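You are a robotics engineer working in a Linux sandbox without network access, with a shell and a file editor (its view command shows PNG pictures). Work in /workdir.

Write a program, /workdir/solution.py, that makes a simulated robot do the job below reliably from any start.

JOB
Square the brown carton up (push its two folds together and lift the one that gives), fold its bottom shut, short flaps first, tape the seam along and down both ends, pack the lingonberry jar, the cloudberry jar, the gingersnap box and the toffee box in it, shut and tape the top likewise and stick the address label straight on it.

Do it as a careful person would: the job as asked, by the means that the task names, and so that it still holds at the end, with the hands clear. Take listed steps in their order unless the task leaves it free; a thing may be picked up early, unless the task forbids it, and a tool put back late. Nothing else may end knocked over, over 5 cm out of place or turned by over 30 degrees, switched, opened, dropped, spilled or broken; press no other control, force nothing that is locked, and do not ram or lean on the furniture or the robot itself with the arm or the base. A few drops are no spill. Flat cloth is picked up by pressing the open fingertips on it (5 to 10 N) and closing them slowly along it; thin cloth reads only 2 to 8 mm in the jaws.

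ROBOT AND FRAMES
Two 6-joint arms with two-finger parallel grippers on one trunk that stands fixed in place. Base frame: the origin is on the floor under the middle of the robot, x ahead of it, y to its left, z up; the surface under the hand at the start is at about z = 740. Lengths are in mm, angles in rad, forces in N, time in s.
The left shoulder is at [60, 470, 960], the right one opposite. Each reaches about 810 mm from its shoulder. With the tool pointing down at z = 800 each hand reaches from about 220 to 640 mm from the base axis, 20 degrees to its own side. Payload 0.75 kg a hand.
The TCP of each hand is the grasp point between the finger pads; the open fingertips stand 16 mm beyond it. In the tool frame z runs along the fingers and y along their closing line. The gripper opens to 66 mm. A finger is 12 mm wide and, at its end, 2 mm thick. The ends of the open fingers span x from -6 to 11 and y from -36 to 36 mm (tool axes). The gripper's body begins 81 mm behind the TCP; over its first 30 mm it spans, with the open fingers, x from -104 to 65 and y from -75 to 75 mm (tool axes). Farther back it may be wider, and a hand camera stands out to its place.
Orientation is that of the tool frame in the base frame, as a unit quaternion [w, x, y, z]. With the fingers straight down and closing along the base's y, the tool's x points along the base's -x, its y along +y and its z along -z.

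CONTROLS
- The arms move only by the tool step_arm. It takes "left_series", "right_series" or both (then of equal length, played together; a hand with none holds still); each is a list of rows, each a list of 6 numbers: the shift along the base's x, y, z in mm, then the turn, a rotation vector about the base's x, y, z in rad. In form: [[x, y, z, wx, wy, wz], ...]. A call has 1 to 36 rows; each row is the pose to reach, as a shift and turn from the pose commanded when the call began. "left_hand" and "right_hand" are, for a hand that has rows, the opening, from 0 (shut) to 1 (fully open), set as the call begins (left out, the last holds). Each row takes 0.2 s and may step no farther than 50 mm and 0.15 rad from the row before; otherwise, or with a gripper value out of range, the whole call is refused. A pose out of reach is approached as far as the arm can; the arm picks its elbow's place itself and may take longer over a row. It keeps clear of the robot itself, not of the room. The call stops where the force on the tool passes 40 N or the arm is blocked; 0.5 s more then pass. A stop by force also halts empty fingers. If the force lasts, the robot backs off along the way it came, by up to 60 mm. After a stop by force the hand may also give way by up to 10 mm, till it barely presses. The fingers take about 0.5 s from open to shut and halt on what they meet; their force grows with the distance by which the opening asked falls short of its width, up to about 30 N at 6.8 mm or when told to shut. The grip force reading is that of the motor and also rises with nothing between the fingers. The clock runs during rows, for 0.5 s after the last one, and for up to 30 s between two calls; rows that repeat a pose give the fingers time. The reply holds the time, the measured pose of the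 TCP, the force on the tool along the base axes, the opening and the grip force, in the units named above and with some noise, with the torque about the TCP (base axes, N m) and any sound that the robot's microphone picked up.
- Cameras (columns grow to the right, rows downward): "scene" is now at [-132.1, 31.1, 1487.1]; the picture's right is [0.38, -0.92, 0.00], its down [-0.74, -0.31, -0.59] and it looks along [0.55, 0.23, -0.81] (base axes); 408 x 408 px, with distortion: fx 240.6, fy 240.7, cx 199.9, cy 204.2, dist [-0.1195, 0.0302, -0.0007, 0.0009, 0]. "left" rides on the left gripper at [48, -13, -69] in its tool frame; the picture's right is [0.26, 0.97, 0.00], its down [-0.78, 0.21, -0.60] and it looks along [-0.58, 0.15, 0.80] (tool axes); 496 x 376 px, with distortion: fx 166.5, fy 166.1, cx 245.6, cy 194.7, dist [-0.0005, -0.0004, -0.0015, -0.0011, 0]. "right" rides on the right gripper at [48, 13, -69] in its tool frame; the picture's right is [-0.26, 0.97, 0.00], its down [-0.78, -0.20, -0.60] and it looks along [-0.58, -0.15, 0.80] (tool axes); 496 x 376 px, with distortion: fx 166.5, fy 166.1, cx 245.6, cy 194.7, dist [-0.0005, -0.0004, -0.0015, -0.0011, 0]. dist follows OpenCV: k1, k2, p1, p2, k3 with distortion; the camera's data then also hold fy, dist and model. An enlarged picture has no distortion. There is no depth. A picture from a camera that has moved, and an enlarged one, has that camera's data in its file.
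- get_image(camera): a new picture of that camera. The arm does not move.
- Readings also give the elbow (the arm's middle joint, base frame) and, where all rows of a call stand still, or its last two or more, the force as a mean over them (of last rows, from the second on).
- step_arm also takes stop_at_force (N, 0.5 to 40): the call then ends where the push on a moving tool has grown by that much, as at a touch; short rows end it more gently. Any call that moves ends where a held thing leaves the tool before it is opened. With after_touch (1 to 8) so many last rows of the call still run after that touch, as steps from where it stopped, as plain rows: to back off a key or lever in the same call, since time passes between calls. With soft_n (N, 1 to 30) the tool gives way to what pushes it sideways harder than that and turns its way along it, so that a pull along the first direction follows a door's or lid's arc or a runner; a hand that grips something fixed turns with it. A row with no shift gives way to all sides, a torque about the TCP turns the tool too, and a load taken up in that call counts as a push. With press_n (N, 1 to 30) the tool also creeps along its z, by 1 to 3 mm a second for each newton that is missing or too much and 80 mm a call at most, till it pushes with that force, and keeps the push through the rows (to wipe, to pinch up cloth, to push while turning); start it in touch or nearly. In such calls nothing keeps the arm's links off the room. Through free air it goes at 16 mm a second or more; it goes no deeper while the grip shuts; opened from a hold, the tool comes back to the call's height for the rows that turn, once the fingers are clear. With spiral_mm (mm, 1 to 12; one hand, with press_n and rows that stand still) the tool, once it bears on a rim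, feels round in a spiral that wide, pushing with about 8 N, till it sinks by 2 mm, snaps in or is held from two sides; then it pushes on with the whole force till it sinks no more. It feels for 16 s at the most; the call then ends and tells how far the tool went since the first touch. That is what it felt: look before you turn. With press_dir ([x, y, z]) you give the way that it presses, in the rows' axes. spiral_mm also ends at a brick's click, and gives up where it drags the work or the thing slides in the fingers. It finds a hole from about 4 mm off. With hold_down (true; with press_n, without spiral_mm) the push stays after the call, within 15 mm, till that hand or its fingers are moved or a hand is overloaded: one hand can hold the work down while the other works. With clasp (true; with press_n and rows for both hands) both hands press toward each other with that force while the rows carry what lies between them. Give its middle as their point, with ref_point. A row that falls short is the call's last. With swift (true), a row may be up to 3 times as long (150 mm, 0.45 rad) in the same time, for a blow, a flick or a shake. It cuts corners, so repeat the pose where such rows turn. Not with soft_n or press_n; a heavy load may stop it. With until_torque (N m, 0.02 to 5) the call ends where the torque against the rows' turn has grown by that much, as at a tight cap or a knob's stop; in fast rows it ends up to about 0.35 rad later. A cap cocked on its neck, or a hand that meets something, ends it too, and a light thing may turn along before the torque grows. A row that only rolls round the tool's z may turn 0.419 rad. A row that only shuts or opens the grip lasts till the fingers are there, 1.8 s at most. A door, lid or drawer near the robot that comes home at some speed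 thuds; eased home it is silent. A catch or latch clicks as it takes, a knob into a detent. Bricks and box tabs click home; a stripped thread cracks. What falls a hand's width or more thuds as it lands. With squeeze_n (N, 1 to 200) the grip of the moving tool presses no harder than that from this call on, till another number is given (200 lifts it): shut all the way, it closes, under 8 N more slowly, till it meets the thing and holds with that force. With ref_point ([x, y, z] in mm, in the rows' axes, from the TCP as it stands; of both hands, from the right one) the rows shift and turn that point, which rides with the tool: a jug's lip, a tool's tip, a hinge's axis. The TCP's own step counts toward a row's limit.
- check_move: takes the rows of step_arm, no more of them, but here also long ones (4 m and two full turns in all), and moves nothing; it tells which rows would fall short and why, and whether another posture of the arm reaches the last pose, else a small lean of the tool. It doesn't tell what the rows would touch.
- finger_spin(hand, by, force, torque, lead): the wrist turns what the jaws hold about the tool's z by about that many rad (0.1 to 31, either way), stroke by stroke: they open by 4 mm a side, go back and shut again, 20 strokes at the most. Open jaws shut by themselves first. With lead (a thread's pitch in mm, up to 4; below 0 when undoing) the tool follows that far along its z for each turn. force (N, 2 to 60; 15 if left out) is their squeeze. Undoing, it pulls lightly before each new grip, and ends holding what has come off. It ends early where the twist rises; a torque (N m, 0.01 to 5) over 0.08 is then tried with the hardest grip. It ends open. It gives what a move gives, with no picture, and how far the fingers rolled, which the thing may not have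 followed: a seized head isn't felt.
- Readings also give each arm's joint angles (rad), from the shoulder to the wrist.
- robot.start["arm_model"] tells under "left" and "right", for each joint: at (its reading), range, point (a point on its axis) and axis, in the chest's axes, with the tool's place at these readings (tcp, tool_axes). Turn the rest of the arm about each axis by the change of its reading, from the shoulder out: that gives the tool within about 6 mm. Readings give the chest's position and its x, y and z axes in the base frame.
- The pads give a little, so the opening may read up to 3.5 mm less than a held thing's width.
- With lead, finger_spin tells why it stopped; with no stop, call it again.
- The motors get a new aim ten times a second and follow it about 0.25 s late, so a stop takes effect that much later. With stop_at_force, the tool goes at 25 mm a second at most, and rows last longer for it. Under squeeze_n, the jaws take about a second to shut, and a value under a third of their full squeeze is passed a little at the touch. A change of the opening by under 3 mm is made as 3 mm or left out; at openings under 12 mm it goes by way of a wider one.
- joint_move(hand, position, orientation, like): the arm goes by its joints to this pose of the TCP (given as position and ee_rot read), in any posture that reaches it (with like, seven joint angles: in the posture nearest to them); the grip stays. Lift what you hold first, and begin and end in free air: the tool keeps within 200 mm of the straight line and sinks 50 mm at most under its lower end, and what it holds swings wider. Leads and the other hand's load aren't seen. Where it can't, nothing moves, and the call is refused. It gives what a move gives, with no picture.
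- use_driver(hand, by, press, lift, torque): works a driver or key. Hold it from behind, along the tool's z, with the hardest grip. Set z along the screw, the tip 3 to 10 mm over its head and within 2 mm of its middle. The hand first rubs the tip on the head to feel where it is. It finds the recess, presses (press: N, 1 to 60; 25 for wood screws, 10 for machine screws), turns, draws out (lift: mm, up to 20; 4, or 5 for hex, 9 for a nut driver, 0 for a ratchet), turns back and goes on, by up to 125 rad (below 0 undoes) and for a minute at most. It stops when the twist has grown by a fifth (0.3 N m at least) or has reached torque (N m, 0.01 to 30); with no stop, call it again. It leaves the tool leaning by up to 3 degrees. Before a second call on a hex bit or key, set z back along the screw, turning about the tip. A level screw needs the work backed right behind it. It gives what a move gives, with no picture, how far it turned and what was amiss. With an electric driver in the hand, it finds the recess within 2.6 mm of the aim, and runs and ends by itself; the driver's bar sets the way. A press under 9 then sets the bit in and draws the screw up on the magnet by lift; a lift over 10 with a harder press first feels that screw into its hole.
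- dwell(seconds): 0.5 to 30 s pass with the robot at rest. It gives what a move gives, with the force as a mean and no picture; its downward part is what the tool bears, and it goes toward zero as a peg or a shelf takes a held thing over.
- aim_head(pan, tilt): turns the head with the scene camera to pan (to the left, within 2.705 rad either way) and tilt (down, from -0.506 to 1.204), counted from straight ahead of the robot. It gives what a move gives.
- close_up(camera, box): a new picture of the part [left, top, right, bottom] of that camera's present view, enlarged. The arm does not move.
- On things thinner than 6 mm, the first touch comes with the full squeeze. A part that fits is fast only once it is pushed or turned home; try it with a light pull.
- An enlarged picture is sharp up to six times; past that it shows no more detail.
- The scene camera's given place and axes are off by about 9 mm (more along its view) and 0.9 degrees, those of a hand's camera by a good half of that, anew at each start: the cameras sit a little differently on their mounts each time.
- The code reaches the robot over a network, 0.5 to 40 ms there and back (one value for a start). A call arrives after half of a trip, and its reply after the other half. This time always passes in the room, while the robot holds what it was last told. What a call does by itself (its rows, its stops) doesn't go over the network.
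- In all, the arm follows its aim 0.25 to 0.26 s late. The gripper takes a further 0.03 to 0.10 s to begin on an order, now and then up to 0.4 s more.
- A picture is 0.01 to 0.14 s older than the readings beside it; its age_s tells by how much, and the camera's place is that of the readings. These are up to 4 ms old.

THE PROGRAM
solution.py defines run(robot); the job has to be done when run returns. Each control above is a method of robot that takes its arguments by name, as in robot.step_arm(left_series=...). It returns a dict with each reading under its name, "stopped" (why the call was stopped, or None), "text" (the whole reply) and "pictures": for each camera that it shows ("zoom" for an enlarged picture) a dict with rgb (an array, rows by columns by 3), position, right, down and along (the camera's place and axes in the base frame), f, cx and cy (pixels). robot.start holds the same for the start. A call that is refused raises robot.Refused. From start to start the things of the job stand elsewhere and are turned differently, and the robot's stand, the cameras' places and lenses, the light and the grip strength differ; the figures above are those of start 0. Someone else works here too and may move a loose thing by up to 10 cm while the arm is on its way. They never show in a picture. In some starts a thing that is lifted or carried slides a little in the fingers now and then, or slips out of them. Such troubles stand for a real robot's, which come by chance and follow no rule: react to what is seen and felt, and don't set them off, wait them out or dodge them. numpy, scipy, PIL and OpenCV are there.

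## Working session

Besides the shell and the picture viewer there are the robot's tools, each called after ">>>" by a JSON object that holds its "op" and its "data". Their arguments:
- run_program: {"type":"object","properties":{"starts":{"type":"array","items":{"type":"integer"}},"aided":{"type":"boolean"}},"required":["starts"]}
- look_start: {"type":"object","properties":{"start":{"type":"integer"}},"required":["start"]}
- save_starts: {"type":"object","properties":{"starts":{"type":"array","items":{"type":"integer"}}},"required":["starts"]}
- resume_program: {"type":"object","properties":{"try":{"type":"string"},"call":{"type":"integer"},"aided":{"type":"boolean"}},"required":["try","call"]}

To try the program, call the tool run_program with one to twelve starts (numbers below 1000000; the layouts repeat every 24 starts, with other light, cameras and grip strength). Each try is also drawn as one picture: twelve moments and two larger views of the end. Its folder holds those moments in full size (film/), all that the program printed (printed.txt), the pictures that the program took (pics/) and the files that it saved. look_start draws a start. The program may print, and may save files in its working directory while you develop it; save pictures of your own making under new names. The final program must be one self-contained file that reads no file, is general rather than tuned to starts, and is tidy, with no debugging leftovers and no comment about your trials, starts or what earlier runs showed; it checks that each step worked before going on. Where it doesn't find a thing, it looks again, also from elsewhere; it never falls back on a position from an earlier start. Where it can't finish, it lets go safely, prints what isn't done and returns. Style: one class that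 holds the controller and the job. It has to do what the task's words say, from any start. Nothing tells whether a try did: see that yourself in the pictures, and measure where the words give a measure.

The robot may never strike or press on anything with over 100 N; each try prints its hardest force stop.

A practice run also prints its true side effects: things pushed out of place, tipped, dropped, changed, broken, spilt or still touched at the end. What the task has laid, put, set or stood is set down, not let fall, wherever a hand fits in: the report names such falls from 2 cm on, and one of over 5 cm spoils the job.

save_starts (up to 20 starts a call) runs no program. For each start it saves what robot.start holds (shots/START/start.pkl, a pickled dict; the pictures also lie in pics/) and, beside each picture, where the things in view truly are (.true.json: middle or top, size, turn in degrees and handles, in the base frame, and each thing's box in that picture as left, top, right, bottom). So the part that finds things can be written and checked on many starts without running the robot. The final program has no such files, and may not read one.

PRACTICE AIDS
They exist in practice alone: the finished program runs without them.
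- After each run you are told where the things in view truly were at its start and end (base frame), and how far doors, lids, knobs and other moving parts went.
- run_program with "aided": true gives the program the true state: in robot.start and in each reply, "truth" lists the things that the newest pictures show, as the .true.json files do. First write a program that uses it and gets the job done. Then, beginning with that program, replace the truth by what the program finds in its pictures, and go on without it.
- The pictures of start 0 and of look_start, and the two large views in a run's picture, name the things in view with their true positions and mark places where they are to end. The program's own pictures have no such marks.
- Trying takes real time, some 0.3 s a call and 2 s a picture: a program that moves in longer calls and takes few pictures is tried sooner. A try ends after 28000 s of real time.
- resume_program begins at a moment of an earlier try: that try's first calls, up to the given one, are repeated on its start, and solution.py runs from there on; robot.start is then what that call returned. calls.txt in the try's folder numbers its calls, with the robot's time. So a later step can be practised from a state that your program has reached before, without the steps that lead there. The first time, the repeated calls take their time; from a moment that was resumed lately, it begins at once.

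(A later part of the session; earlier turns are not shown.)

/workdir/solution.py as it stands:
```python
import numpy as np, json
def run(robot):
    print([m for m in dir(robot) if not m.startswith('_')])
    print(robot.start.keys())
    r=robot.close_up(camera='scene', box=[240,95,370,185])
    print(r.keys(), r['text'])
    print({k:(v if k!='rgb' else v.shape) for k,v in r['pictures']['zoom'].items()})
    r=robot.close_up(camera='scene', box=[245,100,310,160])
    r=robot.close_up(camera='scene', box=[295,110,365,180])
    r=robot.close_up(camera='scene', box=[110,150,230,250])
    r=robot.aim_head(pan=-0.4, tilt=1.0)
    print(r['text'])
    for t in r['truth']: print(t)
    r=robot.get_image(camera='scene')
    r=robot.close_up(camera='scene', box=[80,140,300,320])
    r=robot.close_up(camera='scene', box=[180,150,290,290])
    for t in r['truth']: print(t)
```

View /workdir/runs/004_start0/film.png

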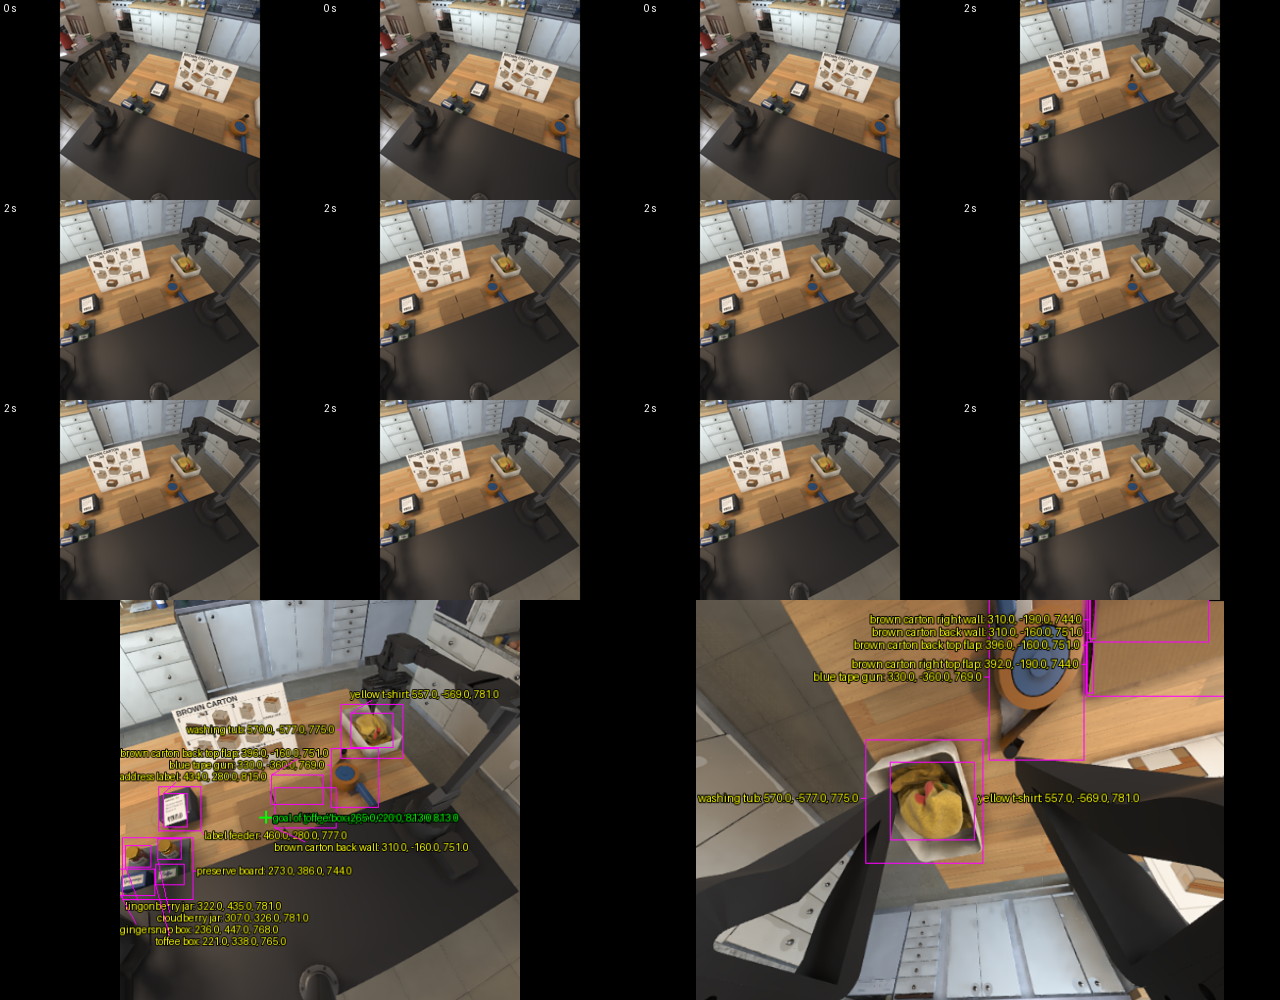

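```bash
cd /workdir; python3 -c "
from PIL import Image
import glob
fs=['001','002','003','004','007','008']
W=Image.new('RGB',(612*3,612*2))
for i,f in enumerate(fs):
    W.paste(Image.open(f'runs/004_start0/pics/{f}_zoom.png').resize((612,612),Image.LANCZOS),(612*(i%3),612*(i//3)))
W.save('pics/m.png')"
```

```text
(no output)
```

View /workdir/pics/m.png

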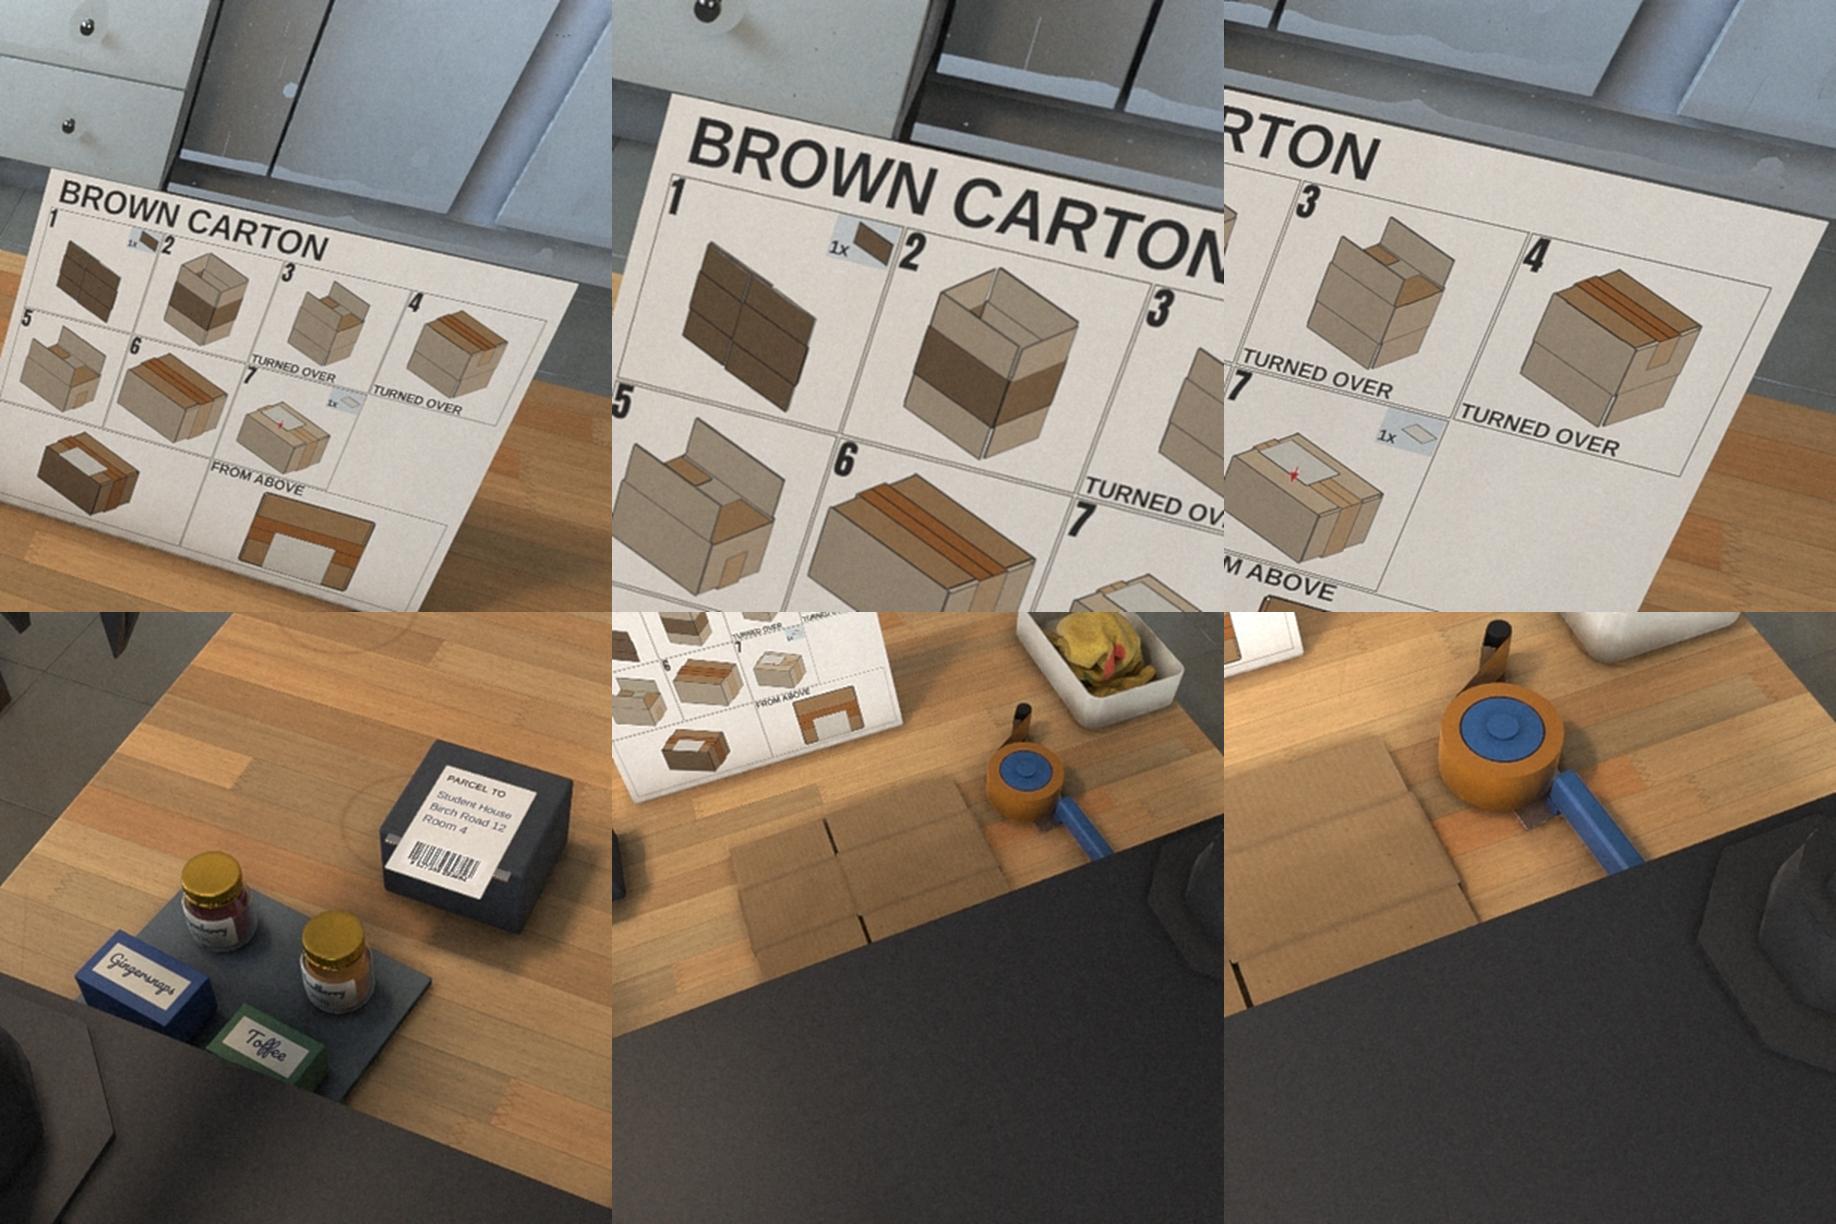

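```bash
cd /workdir; python3 -c "
import pickle,json
from PIL import Image
W=Image.new('RGB',(306*6,230*4))
for i in range(24):
    s=pickle.load(open(f'shots/{i}/start.pkl','rb'))
    W.paste(Image.fromarray(s['pictures']['scene']['rgb']).crop((51,80,357,310)),(306*(i%6),230*(i//6)))
W.save('pics/m.png')
for i in range(24):
    th={}
    for c in ['scene','left','right']:
        for t in json.load(open(f'shots/{i}/pics/000_{c}.true.json'))['things']:
            th[t['name']]=t
    o=[]
    for n,t in th.items():
        if 'carton ' in n or 'jar' in n or 'box' in n or 'feeder' in n: continue
        o.append('%s %s %s'%(n.split()[-1],[int(v) for v in t['centre'][:2]],t.get('yaw')))
    print(i,'; '.join(o))
"
```

```text
0 carton [310, -20] -90.0; label [434, 280] -90.0; gun [330, -360] 5.0; board [273, 386] -98.0; t-shirt [557, -569] None; tub [570, -577] 0.0
1 carton [383, -115] -77.0; label [506, 215] -88.0; board [336, 253] 110.0
2 carton [416, -94] -120.0; label [508, 156] -106.0; board [339, 227] -94.0
3 carton [407, -109] -109.0; label [518, 107] -86.0; board [345, 166] -89.0
4 carton [468, 2] -96.0; label [507, 249] -78.0; board [343, 313] -86.0
5 carton [440, -160] -99.0; label [534, 130] -90.0; board [390, 273] -86.0
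6 carton [388, -152] -80.0; label [517, 141] -111.0; board [340, 136] -87.0
7 carton [352, -208] -103.0; label [467, 62] -88.0; board [314, 81] -94.0
8 carton [442, -133] -89.0; label [518, 76] -84.0; board [366, 206] 87.0
9 carton [360, -170] -90.0; label [484, 130] -90.0; board [333, 135] 88.0
10 carton [390, -224] -64.0; label [458, 92] -87.0; board [306, 93] -93.0
11 carton [335, -137] -113.0; label [426, 140] -93.0; board [271, 134] -89.0
12 carton [307, -50] -79.0; label [446, 340] -113.0; board [280, 388] 83.0
13 carton [348, -205] -83.0; label [504, 106] -87.0; board [342, 57] 94.0
14 carton [413, -78] -80.0; label [529, 271] -111.0; board [364, 239] -87.0
15 carton [337, -141] -82.0; label [519, 170] -92.0; board [353, 151] -84.0
16 carton [347, -225] -119.0; label [474, 16] -78.0; board [286, 55] -89.0
17 carton [320, -175] -73.0; label [446, 111] -115.0; board [286, 139] -87.0
18 carton [403, -3] -100.0; label [515, 246] -110.0; board [330, 292] -89.0
19 carton [380, 26] -79.0; label [467, 262] -111.0; board [278, 304] -88.0
20 carton [438, -160] -75.0; label [537, 179] -87.0; board [389, 137] -93.0
21 label [592, 36] -81.0; board [435, 114] -97.0
22 carton [380, -128] -105.0; label [520, 124] -119.0; board [309, 171] -76.0
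23 carton [467, -70] -73.0; label [497, 199] -103.0; board [337, 289] -89.0
```

View /workdir/pics/m.png

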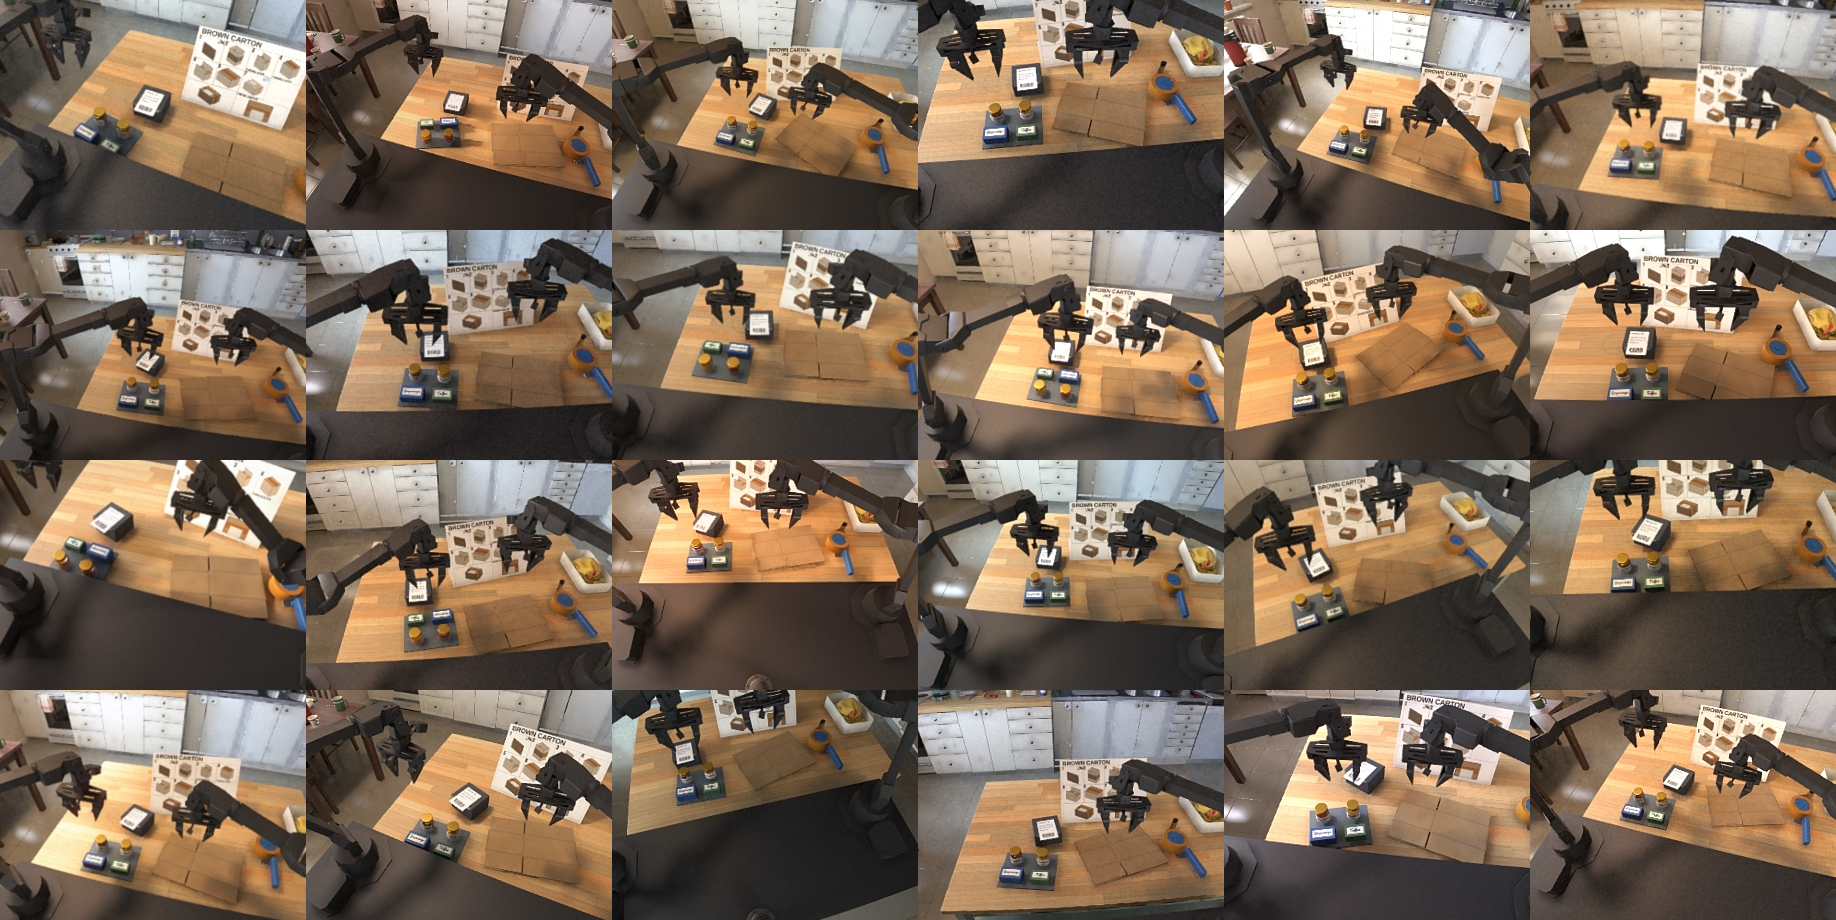

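```bash
mkdir -p /workdir/dev && cd /workdir/dev && cat > lib.py <<'EOF'
import math, json, pickle, time
import numpy as np
import cv2
from scipy.spatial.transform import Rotation as Rot
np.set_printoptions(precision=2, suppress=True, linewidth=160)
HANDS=('left','right')
def unit(v):
    v=np.asarray(v,float); return v/np.linalg.norm(v)
def rotv(v): return Rot.from_rotvec(v).as_matrix()
def logv(R): return Rot.from_matrix(R).as_rotvec()
def rx(a): return rotv([a,0,0])
def ry(a): return rotv([0,a,0])
def rz(a): return rotv([0,0,a])
def q2R(q): return Rot.from_quat([q[1],q[2],q[3],q[0]]).as_matrix()
def R2q(R):
    q=Rot.from_matrix(R).as_quat(); return [float(q[3]),float(q[0]),float(q[1]),float(q[2])]
def frame(z, x=None, y=None):
    z=unit(z)
    if x is not None:
        x=unit(np.asarray(x,float)-z*np.dot(x,z)); y=np.cross(z,x)
    else:
        y=unit(np.asarray(y,float)-z*np.dot(y,z)); x=np.cross(y,z)
    return np.column_stack([x,y,z])
D=math.radians
DOWN=np.diag([-1.,1.,-1.])
A=lambda *v: np.array(v,float)
TOOL0=np.array([[0,0,1.],[0,1,0],[-1,0,0]])
LIM=np.array([[-3.054,3.054],[-1.815,1.2217],[0.035,3.106],[-3.054,3.054],[-1.8326,2.199],[-3.054,3.054]])
def fk(h,q,full=False):
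    s=-1 if h=='left' else 1
    S=A(60,-470*s,960)
    R1=rz(s*q[0])@ry(q[1]); E=S+R1@A(60,0,300)
    R3=R1@ry(q[2]-math.pi/2); W=E+R3@A(300,0,0)
    R5=R3@rx(s*q[3])@ry(q[4]); R=R5@rx(s*q[5])@TOOL0
    p=W+200*R[:,2]
    return (p,R,S,E,W) if full else (p,R)
def ik(h,p,R,flip=False):
    s=-1 if h=='left' else 1
    S=A(60,-470*s,960); w=np.asarray(p)-200*R[:,2]-S
    a=math.atan2(w[1],w[0]); r=math.hypot(w[0],w[1]); d=math.hypot(r,w[2]); L=math.hypot(60,300)
    if d>L+300-1e-6: return None
    q2=math.atan2(r,w[2])-math.acos((L*L+d*d-9e4)/(2*L*d))-math.atan2(60,300)
    q3=math.pi-math.acos((L*L+9e4-d*d)/(600*L))+math.atan2(60,300)
    M=(rz(a)@ry(q2+q3-math.pi/2)).T@R@TOOL0.T
    q5=math.acos(max(-1,min(1,M[0,0]))); q4=math.atan2(M[1,0],-M[2,0]); q6=math.atan2(M[0,1],M[0,2])
    if flip:
        q5=-q5; q4-=math.copysign(math.pi,q4); q6-=math.copysign(math.pi,q6)
    return A(s*a,q2,q3,s*q4,q5,s*q6)
def project(pic,P):
    P=np.atleast_2d(P)-pic['position']
    z=P@pic['along']; x=P@pic['right']/z; y=P@pic['down']/z
    if 'dist' in pic:
        k1,k2,p1,p2,k3=pic['dist']; r2=x*x+y*y; f=1+k1*r2+k2*r2*r2+k3*r2**3
        x,y=x*f+2*p1*x*y+p2*(r2+2*x*x), y*f+p1*(r2+2*y*y)+2*p2*x*y
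    return np.column_stack([pic['f']*x+pic['cx'],pic.get('fy',pic['f'])*y+pic['cy']])
def rays(pic,uv):
    uv=np.atleast_2d(np.asarray(uv,float))
    n=np.column_stack([(uv[:,0]-pic['cx'])/pic['f'],(uv[:,1]-pic['cy'])/pic.get('fy',pic['f'])])
    if 'dist' in pic:
        n=cv2.undistortPoints(n[:,None,:],np.eye(3),np.asarray(pic['dist'],float))[:,0,:]
    d=n[:,:1]*pic['right']+n[:,1:]*pic['down']+pic['along']
    return d/np.linalg.norm(d,axis=1,keepdims=True)
def on_plane(pic,uv,z):
    d=rays(pic,uv); return pic['position']+d*((z-pic['position'][2])/d[:,2])[:,None]

class Base:
    def __init__(self,robot):
        self.robot=robot; self.r=robot.start; self.n=0
        self.truth={}
        self.note(robot.start)
        self.cmd={h:self.pose(h) for h in HANDS}
    def note(self,r):
        for t in r.get('truth',[]) or []: self.truth[t['name'].replace('brown carton ','').replace('brown ','')]=t
        if 'left_position' in r: self.r=r
        return r
    def call(self,name,**k):
        self.n+=1
        return self.note(getattr(self.robot,name)(**k))
    def pose(self,h): return np.array(self.r[h+'_position'],float),q2R(self.r[h+'_ee_rot'])
    def q(self,h): return np.delete(np.array(self.r[h+'_joint angles']),2)
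    def force(self,h): return np.array(self.r[h+'_ft_force'])
    def width(self,h): return self.r[h+'_gripper_width']
    def path(self,paths,speed=40,turn=0.12,hold=0,grip=None,**k):
        """paths: hand -> list of (p,R) of equal length; segments are timed together"""
        cur=dict(self.cmd); rows={h:[] for h in paths}
        for i in range(max(len(v) for v in paths.values())):
            tg={h:paths[h][min(i,len(paths[h])-1)] for h in paths}
            tg={h:(np.array(t[0],float),cur[h][1] if t[1] is None else t[1]) for h,t in tg.items()}
            n=max(1,max(int(math.ceil(max(np.linalg.norm(tg[h][0]-cur[h][0])/speed,np.linalg.norm(logv(tg[h][1]@cur[h][1].T))/turn))) for h in paths))
            for h in paths:
                w=logv(tg[h][1]@cur[h][1].T)
                rows[h]+=[(cur[h][0]+(tg[h][0]-cur[h][0])*(j+1)/n,rotv(w*(j+1)/n)@cur[h][1]) for j in range(n)]
                cur[h]=tg[h]
        for h in rows: rows[h]+=[rows[h][-1]]*hold
        N=len(next(iter(rows.values()))); i=0
        while i<N:
            j=min(N,i+36)
            while max(np.linalg.norm(logv(rows[h][m][1]@self.cmd[h][1].T)) for h in rows for m in range(i,j))>2.9: j-=1
            a={h+'_series':[[float(v) for v in (*(p-self.cmd[h][0]),*logv(R@self.cmd[h][1].T))] for p,R in rows[h][i:j]] for h in rows}
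            for h,g in (grip or {}).items(): a[h+'_hand']=float(g)
            r=self.call('step_arm',**a,**k)
            if r['stopped']:
                print('STOP',self.n,r['stopped'])
                for h in rows: self.cmd[h]=self.pose(h)
                return r
            for h in rows: self.cmd[h]=rows[h][j-1]
            i=j
        return r
    def move(self,h,p=None,R=None,g=None,**k):
        return self.path({h:[(self.cmd[h][0] if p is None else p,R)]},grip=None if g is None else {h:g},**k)
    def rel(self,h,d,**k): return self.move(h,self.cmd[h][0]+d,**k)
    def pic(self,c): return self.call('get_image',camera=c)['pictures'][c]
    def zoom(self,c,box): return self.call('close_up',camera=c,box=[int(v) for v in box])['pictures']['zoom']
    def show(self,h,tag=''):
        p,R=self.pose(h)
        print(self.n,tag,h,'p',p,'err',p-self.cmd[h][0],np.degrees(logv(R@self.cmd[h][1].T)),'F',self.force(h),'w',self.width(h),self.r[h+'_gripper_force'])
EOF
cat > mk.sh <<'EOF'
#!/bin/bash
cd /workdir/dev; cat lib.py "$@" > ../solution.py; python3 -m py_compile ../solution.py
EOF
chmod +x mk.sh
cat > mont.py <<'EOF'
import sys,glob
from PIL import Image, ImageDraw
# usage: mont.py run cols size ids...
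run=glob.glob('/workdir/runs/%s_*'%sys.argv[1].zfill(3))[0] if '/' not in sys.argv[1] else sys.argv[1]
cols=int(sys.argv[2]); size=int(sys.argv[3])
fs=[]
for a in sys.argv[4:]:
    if a=='all': fs+=[f for f in sorted(glob.glob(run+'/pics/*.png')) if '/000_' not in f]
    elif a=='film': fs+=sorted(glob.glob(run+'/film/*.png'))
    elif '-' in a:
        lo,hi=map(int,a.split('-')); fs+=[f for f in sorted(glob.glob(run+'/pics/*.png')) if lo<=int(f.split('/')[-1].split('_')[0])<=hi]
    elif a.isdigit(): fs+=sorted(glob.glob(run+'/pics/%03d_*.png'%int(a)))
    else: fs+=sorted(glob.glob(run+'/'+a))
ims=[Image.open(f).convert('RGB') for f in fs]
ims=[i.resize((size,int(i.height*size/i.width)),Image.LANCZOS) for i in ims]
rows=(len(ims)+cols-1)//cols
hs=[max(i.height for i in ims[r*cols:(r+1)*cols]) for r in range(rows)]
W=Image.new('RGB',(size*min(cols,len(ims)),sum(hs)))
for k,(i,f) in enumerate(zip(ims,fs)):
    ImageDraw.Draw(i).text((3,3),f.split('/')[-1][:-4],fill=(0,255,0))
    W.paste(i,(size*(k%cols),sum(hs[:k//cols])))
W.save('/workdir/pics/m.png'); print(W.size,len(ims))
EOF
python3 -c "
from lib import *
for i in range(4):
    s=pickle.load(open(f'../shots/{i}/start.pkl','rb'))
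    for h in HANDS:
        q=np.delete(s[h+'_joint angles'],2); p,R=fk(h,q)
        print(p-s[h+'_position'], np.degrees(logv(R@q2R(s[h+'_ee_rot']).T)), ik(h,p,R)-q)
s=pickle.load(open(f'../shots/0/start.pkl','rb'))
z=json.load(open('../runs/004_start0/pics/007_zoom.json')); z={k:np.array(v) for k,v in z.items()}
for h in (880,860,840): print(on_plane(z,[(0,283),(408,142)],h))
"
cat > e1.py <<'EOF'
def run(robot):
    b=Base(robot)
    b.path({'left':[(A(300,400,1050),DOWN)],'right':[(A(300,-520,1080),DOWN)]})
    b.call('aim_head',pan=-0.5,tilt=0.95)
    b.pic('scene')
    for t in b.truth.values(): print(t)
    g=b.truth['blue tape gun']; c=A(*g['centre']); Rg=rz(D(g['yaw']))
    for off,R in [(A(0,0,200),DOWN),(A(70,0,130),DOWN),(A(-70,0,130),DOWN),(A(110,0,90),DOWN),(A(40,-70,80),rz(D(90))@DOWN),(A(40,70,80),rz(D(-90))@DOWN)]:
        b.move('right',c+Rg@off,Rg@R,hold=2); b.show('right')
        p=b.pic('right')
        print(b.r['text'][-300:] if off[0]==0 else '')
        b.zoom('right',[130,0,370,200])
EOF
./mk.sh e1.py
```

```text
[0.45 0.14 0.  ] [-0.02 -0.09  0.  ] [-0.  0.  0.  0. -0.  0.]
[ 0.35 -0.13 -0.22] [-0.    0.08  0.11] [-0.  0. -0. -0.  0. -0.]
[ 0.12 -0.02 -0.3 ] [0.05 0.03 0.  ] [ 0.  0. -0. -0.  0. -0.]
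[ 0.35  0.02 -0.07] [-0.04  0.05 -0.  ] [ 0.  0. -0.  0.  0.  0.]
[ 0.46 -0.31 -0.01] [-0.16  0.07  0.01] [ 0. -0.  0.  0.  0.  0.]
[ 0.22  0.28 -0.33] [ 0.06 -0.07 -0.  ] [ 0.  0. -0.  0.  0.  0.]
[ 0.42 -0.25 -0.26] [-0.08  0.01 -0.  ] [ 0.  0. -0. -0.  0. -0.]
[ 0.3   0.4  -0.09] [-0.04  0.01  0.11] [ 0. -0.  0.  0.  0.  0.]
[[ 144.33  195.12  880.  ]
 [ 119.77 -484.17  880.  ]]
[[ 153.66  202.6   860.  ]
 [ 128.28 -499.26  860.  ]]
[[ 162.98  210.07  840.  ]
 [ 136.79 -514.35  840.  ]]
```

>>> {"op": "run_program", "data": {"starts": [14], "aided": true}}

```text
start 14: the program ran to its end; ended at 22 s after 22 calls; force stops 0; side effects: none; picture: runs/005_start14/film.png
truly, at the start (base frame, mm): brown carton middle [413.0, -78.0, 742.0], turned -80.0 degrees; lingonberry jar middle [403.0, 296.0, 781.0], turned -87.0 degrees; brown carton inside top [369.0, -85.0, 813.0], turned -80.0 degrees; cloudberry jar middle [409.0, 186.0, 781.0], turned -87.0 degrees; gingersnap box middle [317.0, 292.0, 768.0], turned -87.0 degrees; toffee box middle [322.0, 182.0, 765.0], turned -87.0 degrees; address label middle [529.0, 271.0, 815.0], turned -111.0 degrees; brown carton left bottom flap middle [327.0, -62.0, 748.0], turned to 0.0 degrees (shut 90.0, open 0.0); brown carton front bottom flap middle [328.0, -92.0, 742.0], turned to 0.0 degrees (shut 90.0, open 0.0); preserve board middle [364.0, 239.0, 744.0], turned -87.0 degrees; brown carton left wall middle [408.0, -48.0, 748.0], turned to 2.0 degrees (shut 90.0, open 0.0); brown carton back bottom flap middle [352.0, -230.0, 751.0], turned to 0.0 degrees (shut 90.0, open 0.0); label feeder middle [553.0, 262.0, 777.0], turned -111.0 degrees; brown carton back wall middle [437.0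, -216.0, 751.0], turned to 178.0 degrees (shut 90.0, open 0.0); brown carton left top flap middle [490.0, -35.0, 748.0], turned to 0.0 degrees (shut 90.0, open 0.0); brown carton front top flap middle [499.0, -64.0, 742.0], turned to 0.0 degrees (shut 90.0, open 0.0)
truly, at the end (base frame, mm): brown carton middle [413.0, -78.0, 742.0], turned -80.0 degrees; lingonberry jar middle [403.0, 296.0, 781.0], turned -87.0 degrees; brown carton inside top [369.0, -85.0, 813.0], turned -80.0 degrees; cloudberry jar middle [409.0, 186.0, 781.0], turned -87.0 degrees; gingersnap box middle [317.0, 292.0, 768.0], turned -87.0 degrees; toffee box middle [322.0, 182.0, 765.0], turned -87.0 degrees; address label middle [529.0, 271.0, 815.0], turned -111.0 degrees; blue tape gun middle [402.0, -419.0, 769.0], turned 0.0 degrees; brown carton back wall middle [437.0, -216.0, 751.0], turned to 178.0 degrees (shut 90.0, open 0.0); brown carton back bottom flap middle [352.0, -230.0, 751.0], turned to 0.0 degrees (shut 90.0, open 0.0); brown carton back top flap middle [522.0, -202.0, 751.0], turned to 0.0 degrees (shut 90.0, open 0.0); brown carton front bottom flap middle [328.0, -92.0, 742.0], turned to 0.0 degrees (shut 90.0, open 0.0); brown carton front top flap middle [499.0, -64.0, 742.0], turned to 0.0 degrees (shut 90.0, open 0.0); brown carton left wall middle [408.0, -48.0, 748.0], turned to 2.0 degrees (shut 90.0, open 0.0); brown carton left bottom flap middle [327.0, -62.0, 748.0], turned to 0.0 degrees (shut 90.0, open 0.0); brown carton left top flap middle [490.0, -35.0, 748.0], turned to 0.0 degrees (shut 90.0, open 0.0)
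truly, parts that move: brown carton left bottom flap turns from 90 (shut) to 0 (open) degrees: 0 at the start, 0 to 0 on the way, 0 at the end; brown carton front bottom flap turns from 90 (shut) to 0 (open) degrees: 0 at the start, 0 to 0 on the way, 0 at the end; brown carton left wall turns from 90 (shut) to 0 (open) degrees: 2 at the start, 2 to 2 on the way, 2 at the end; brown carton back bottom flap turns from 90 (shut) to 0 (open) degrees: 0 at the start, 0 to 0 on the way, 0 at the end; brown carton back wall turns from 90 (shut) to 0 (open) degrees: 178 at the start, 178 to 178 on the way, 178 at the end; brown carton left top flap turns from 90 (shut) to 0 (open) degrees: 0 at the start, 0 to 0 on the way, 0 at the end; brown carton front top flap turns from 90 (shut) to 0 (open) degrees: 0 at the start, 0 to 0 on the way, 0 at the end; brown carton back top flap turns from 90 (shut) to 0 (open) degrees: 0 at the start, 0 to 0 on the way, 0 at the end
 'shut_open': [90.0, 0.0]}
{'name': 'preserve board', 'centre': [364.0, 239.0, 744.0], 'size': [220.0, 170.0, 8.0], 'yaw': -87.0, 'tilt': 0, 'foot_top_z': [740.0, 748.0]}
{'name': 'brown carton left wall', 'centre': [408.0, -48.0, 748.0], 'moves': 'turns', 'axis': [-0.99, -0.17, 0.0], 'pivot': [420.0, -117.0, 749.0], 'now': 2.0, 'shut_open': [90.0, 0.0]}
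{'name': 'brown carton back bottom flap', 'centre': [352.0, -230.0, 751.0], 'handles': [[330.0, -267.0, 751.0]], 'moves': 'turns', 'axis': [0.17, -0.99, 0.0], 'pivot': [387.0, -224.0, 751.0], 'now': 0.0, 'shut_open': [90.0, 0.0]}
{'name': 'label feeder', 'centre': [553.0, 262.0, 777.0], 'size': [120.0, 118.0, 75.0], 'yaw': -111.0, 'tilt': 0, 'foot_top_z': [740.0, 815.0]}
{'name': 'brown carton back wall', 'centre': [437.0, -216.0, 751.0], 'moves': 'turns', 'axis': [-0.99, -0.17, 0.0], 'pivot': [453.0, -315.0, 749.0], 'now': 178.0, 'shut_open': [90.0, 0.0]}
{'name': 'brown carton left top flap', 'centre': [490.0, -35.0, 748.0], 'handles': [[517.0, -30.0, 748.0]], 'moves': 'turns', 'axis': [-0.17, 0.99, -0.03], 'pivot': [455.0, -40.0, 748.0], 'now': 0.0, 'shut_open': [90.0, 0.0]}
{'name': 'brown carton front top flap', 'centre': [499.0, -64.0, 742.0], 'handles': [[525.0, -59.0, 742.0]], 'moves': 'turns', 'axis': [0.17, -0.99, 0.0], 'pivot': [463.0, -70.0, 742.0], 'now': 0.0, 'shut_open': [90.0, 0.0]}
{'name': 'blue tape gun', 'centre': [402.0, -419.0, 769.0], 'size': [307.0, 125.0, 58.0], 'yaw': 0.0, 'tilt': 0, 'foot_top_z': [740.0, 798.0], 'handles': [[308.0, -437.0, 769.0]]}
4  right p [ 394.3 -420.7  976.1] err [-7.7 -1.7  7.1] [ 1.03  0.34 -0.11] F [-9.3 -2.  -0.7] w 66.0 0.0

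right_joint angles: [0.134, -0.03, 0.0, 1.89, 0.021, 1.283, 0.131]
right_elbow: [110.1, -463.1, 1261.9]
right joints allow a turn about the tool's z of: [2.793, -3.142]
chest position: [0.0, -0.0, 960.0]
chest axes: [[1.0, 0.0, 0.0], [0.0, 1.0, 0.0], [0.0, 0.0, 1.0]]
head pan, tilt: [-0.501, 0.951]
7  right p [ 464.1 -421.   903.7] err [-7.9 -2.   4.7] [ 1.03  0.34 -0.23] F [-11.5   0.2   0.8] w 66.0 0.0

10  right p [ 332.1 -420.   901.4] err [ 0.1 -1.   2.4] [ 0.92  1.03 -0.11] F [10.6  0.9 -0.5] w 66.0 0.1

13  right p [ 507.  -420.   864.4] err [-5.  -1.   5.4] [ 1.15 -0.   -0.23] F [-13.   -0.7   0.5] w 66.0 0.0

16  right p [ 437.7 -489.   844.7] err [-4.3  0.  -4.3] [ 0.65  3.41 -0.08] F [11.8  0.8 -3. ] w 66.0 0.1

20  right p [ 438.6 -351.5  854.9] err [-3.4 -2.5  5.9] [-0.65 -0.49  0.16] F [-11.3  -4.1   0.7] w 66.0 0.0
```

```bash
cd /workdir/dev; python3 mont.py 5 4 460 all
```

```text
(1840, 1503) 13
```

View /workdir/pics/m.png

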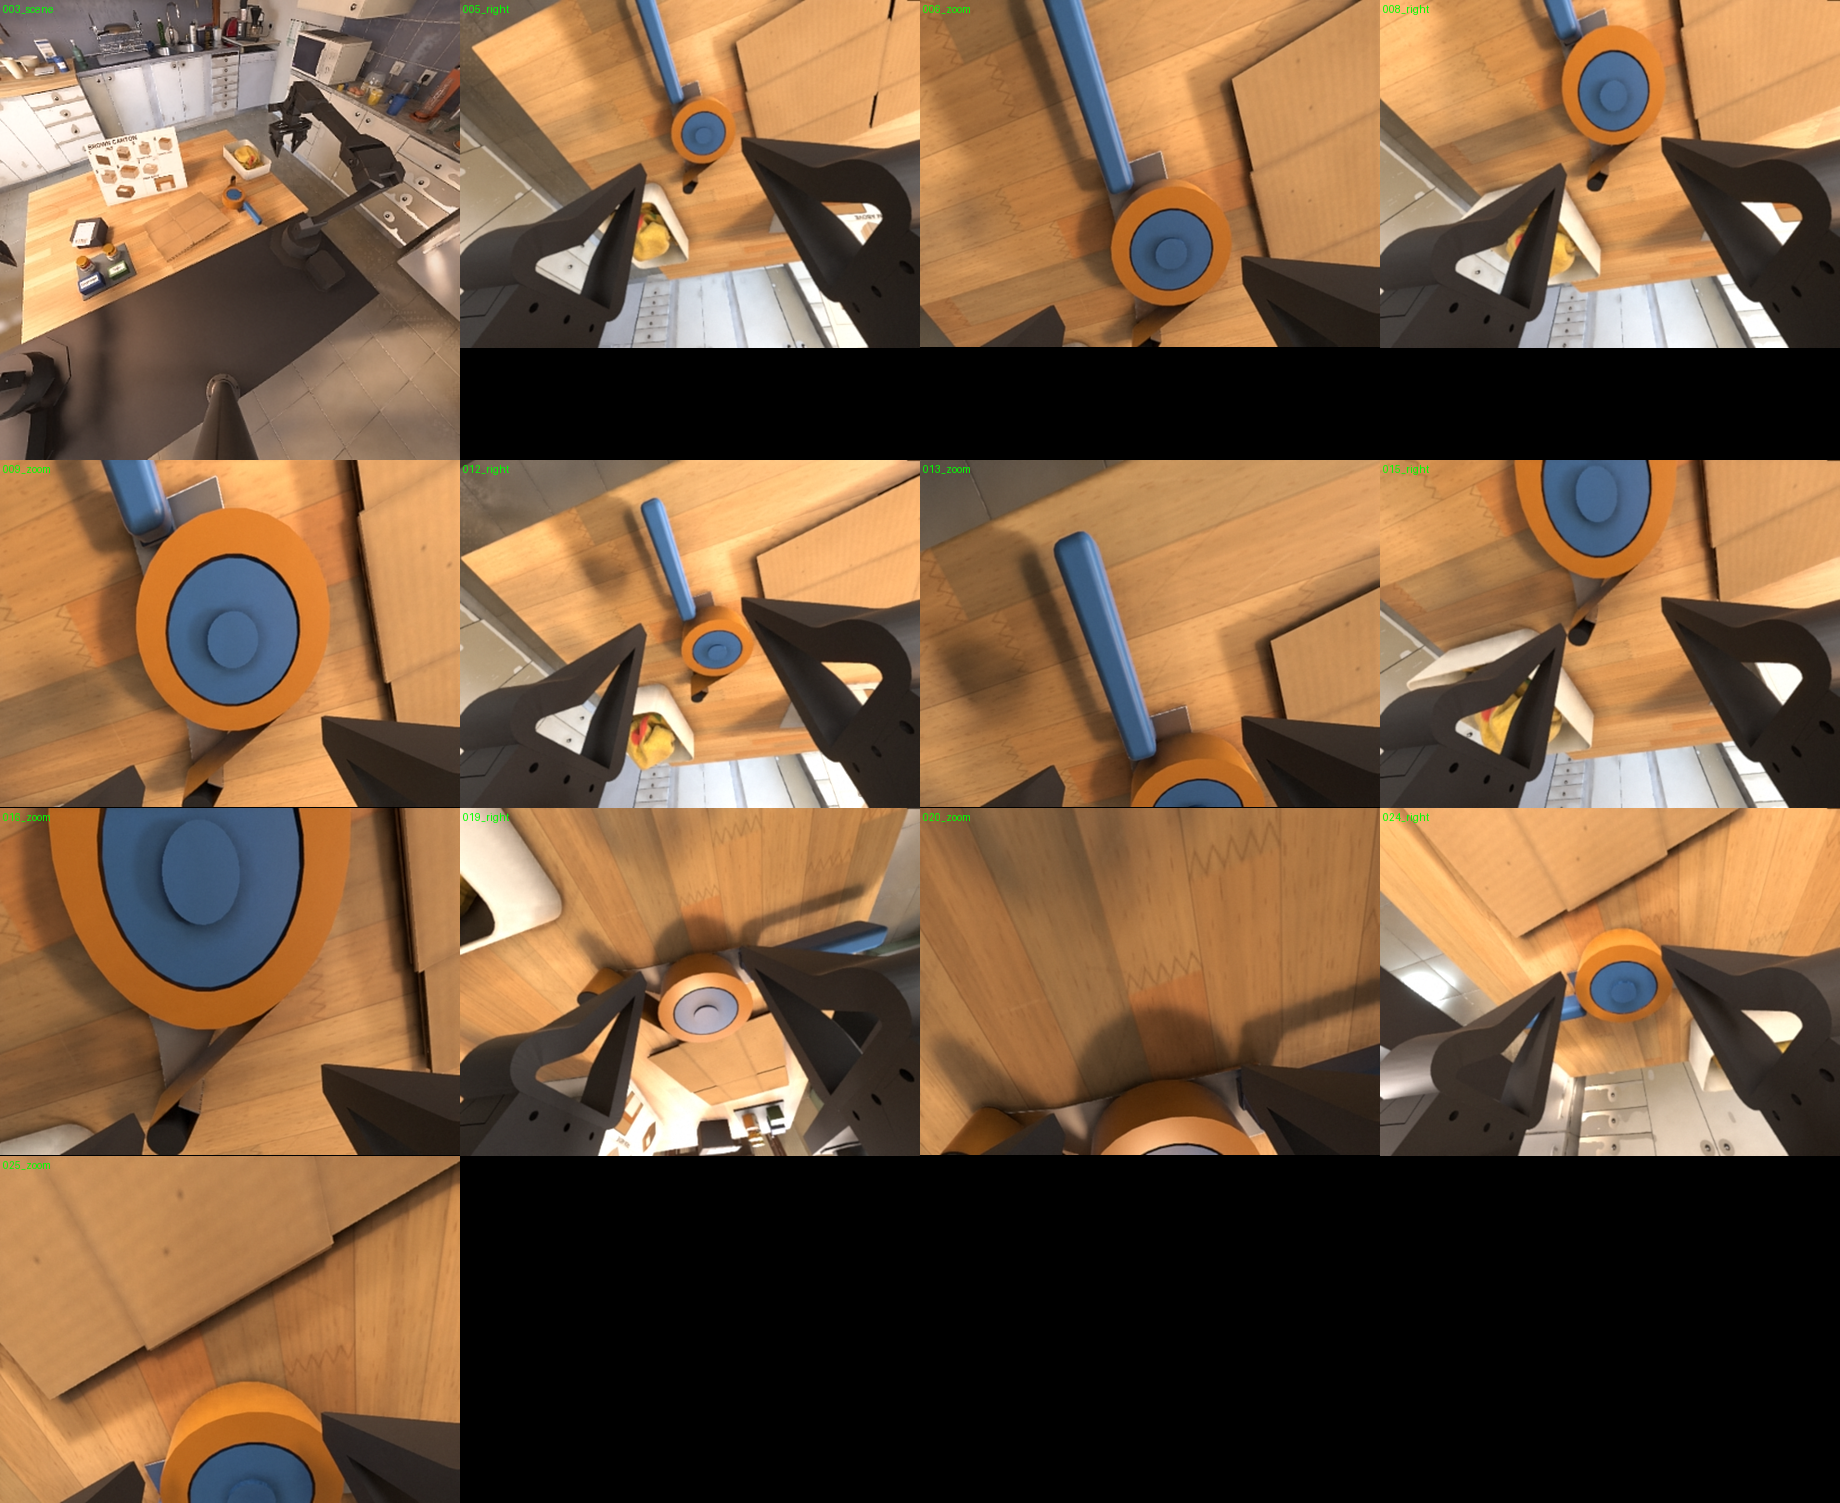

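```bash
cd /workdir/dev; cat > e1.py <<'EOF'
def zoom_at(b,cam,pic,P,size):
    u=project(pic,P)[0]; H,W=pic['rgb'].shape[:2]
    w=size; h=size*H/W
    l=min(max(u[0]-w/2,0),W-w); t=min(max(u[1]-h/2,0),H-h)
    return b.zoom(cam,[l,t,l+w,t+h])
def run(robot):
    b=Base(robot)
    b.path({'left':[(A(300,400,1050),DOWN)],'right':[(A(300,-520,1080),DOWN)]})
    b.call('aim_head',pan=-0.5,tilt=0.95)
    s=b.pic('scene')
    g=b.truth['blue tape gun']; c=A(*g['centre']); Rg=rz(D(g['yaw']))
    nose=c+Rg@A(135,-20,0)
    zoom_at(b,'scene',s,nose,50)
    for off,R in [(A(30,0,90),DOWN),(A(0,-30,70),rz(D(90))@DOWN),(A(0,20,70),rz(D(-90))@DOWN),(A(0,0,80),rz(D(150))@DOWN)]:
        b.move('right',nose+Rg@off,Rg@R,hold=2); b.show('right')
        p=b.pic('right')
        zoom_at(b,'right',p,nose,130)
    b.move('right',A(350,-200,1000),DOWN)
    b.call('aim_head',pan=0,tilt=0.8)
    b.move('right',A(250,-100,1100),frame([0,1,0],x=[0,0,-1]),g=0)
    s=b.pic('scene')
    zoom_at(b,'scene',s,A(250,-160,1100),130)
    b.move('right',A(250,-100,1100),frame([0,1,0],x=[-0.75,0,-0.66]),g=0)
    zoom_at(b,'scene',s,A(250,-160,1100),130)
    b.move('right',A(250,-100,1100),frame([0,1,0],x=[0.75,0,-0.66]),g=0)
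    zoom_at(b,'scene',s,A(250,-160,1100),130)
    b.move('right',A(250,-100,1100),frame([0,1,0],x=[0.75,0,-0.66]),g=1,hold=3)
    zoom_at(b,'scene',s,A(250,-160,1100),130)
EOF
./mk.sh e1.py
```

```text
(no output)
```

>>> {"op": "run_program", "data": {"starts": [14], "aided": true}}

```text
start 14: the program ran to its end; ended at 34 s after 28 calls; force stops 0; side effects: none; picture: runs/006_start14/film.png
truly, at the start (base frame, mm): brown carton middle [413.0, -78.0, 742.0], turned -80.0 degrees; lingonberry jar middle [403.0, 296.0, 781.0], turned -87.0 degrees; brown carton inside top [369.0, -85.0, 813.0], turned -80.0 degrees; cloudberry jar middle [409.0, 186.0, 781.0], turned -87.0 degrees; gingersnap box middle [317.0, 292.0, 768.0], turned -87.0 degrees; toffee box middle [322.0, 182.0, 765.0], turned -87.0 degrees; address label middle [529.0, 271.0, 815.0], turned -111.0 degrees; brown carton left bottom flap middle [327.0, -62.0, 748.0], turned to 0.0 degrees (shut 90.0, open 0.0); brown carton front bottom flap middle [328.0, -92.0, 742.0], turned to 0.0 degrees (shut 90.0, open 0.0); preserve board middle [364.0, 239.0, 744.0], turned -87.0 degrees; brown carton left wall middle [408.0, -48.0, 748.0], turned to 2.0 degrees (shut 90.0, open 0.0); brown carton back bottom flap middle [352.0, -230.0, 751.0], turned to 0.0 degrees (shut 90.0, open 0.0); label feeder middle [553.0, 262.0, 777.0], turned -111.0 degrees; brown carton back wall middle [437.0, -216.0, 751.0], turned to 178.0 degrees (shut 90.0, open 0.0); brown carton left top flap middle [490.0, -35.0, 748.0], turned to 0.0 degrees (shut 90.0, open 0.0); brown carton front top flap middle [499.0, -64.0, 742.0], turned to 0.0 degrees (shut 90.0, open 0.0)
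truly, at the end (base frame, mm): brown carton middle [413.0, -78.0, 742.0], turned -80.0 degrees; lingonberry jar middle [403.0, 296.0, 781.0], turned -87.0 degrees; brown carton inside top [369.0, -85.0, 813.0], turned -80.0 degrees; cloudberry jar middle [409.0, 186.0, 781.0], turned -87.0 degrees; gingersnap box middle [317.0, 292.0, 768.0], turned -87.0 degrees; toffee box middle [322.0, 182.0, 765.0], turned -87.0 degrees; address label middle [529.0, 271.0, 815.0], turned -111.0 degrees; blue tape gun middle [402.0, -419.0, 769.0], turned 0.0 degrees; brown carton right wall middle [442.0, -246.0, 744.0], turned to 2.0 degrees (shut 90.0, open 0.0); brown carton right bottom flap middle [360.0, -259.0, 744.0], turned to -0.0 degrees (shut 90.0, open 0.0); brown carton back wall middle [437.0, -216.0, 751.0], turned to 178.0 degrees (shut 90.0, open 0.0); brown carton back bottom flap middle [352.0, -230.0, 751.0], turned to 0.0 degrees (shut 90.0, open 0.0); brown carton right top flap middle [523.0, -232.0, 744.0], turned to -0.0 degrees (shut 90.0, open 0.0); brown carton back top flap middle [522.0, -202.0, 751.0], turned to 0.0 degrees (shut 90.0, open 0.0); brown carton front bottom flap middle [328.0, -92.0, 742.0], turned to 0.0 degrees (shut 90.0, open 0.0); brown carton front top flap middle [499.0, -64.0, 742.0], turned to 0.0 degrees (shut 90.0, open 0.0)
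truly, parts that move: brown carton left bottom flap turns from 90 (shut) to 0 (open) degrees: 0 at the start, 0 to 0 on the way, 0 at the end; brown carton front bottom flap turns from 90 (shut) to 0 (open) degrees: 0 at the start, 0 to 0 on the way, 0 at the end; brown carton left wall turns from 90 (shut) to 0 (open) degrees: 2 at the start, 2 to 2 on the way, 2 at the end; brown carton back bottom flap turns from 90 (shut) to 0 (open) degrees: 0 at the start, 0 to 0 on the way, 0 at the end; brown carton back wall turns from 90 (shut) to 0 (open) degrees: 178 at the start, 178 to 178 on the way, 178 at the end; brown carton left top flap turns from 90 (shut) to 0 (open) degrees: 0 at the start, 0 to 0 on the way, 0 at the end; brown carton front top flap turns from 90 (shut) to 0 (open) degrees: 0 at the start, 0 to 0 on the way, 0 at the end; brown carton back top flap turns from 90 (shut) to 0 (open) degrees: 0 at the start, 0 to 0 on the way, 0 at the end
5  right p [ 562.1 -440.9  861.3] err [-4.9 -1.9  2.3] [ 1.03  0.11 -0.11] F [-15.1  -1.1   0.9] w 66.0 0.0
8  right p [ 530.5 -468.   827.1] err [ -6.5   1.  -11.9] [0.81 3.73 0.16] F [16.8  1.  -3.1] w 66.0 0.1
12  right p [ 530.  -422.2  831. ] err [-7.  -3.2 -8. ] [-0.97  1.3   0.16] F [-5.4 -0.7 -4.2] w 66.0 0.2
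15  right p [ 532.4 -435.1  840.7] err [-4.6  3.9 -8.3] [-0.16  2.58 39.86] F [-6.6 -1.  -3. ] w 66.0 0.1
```

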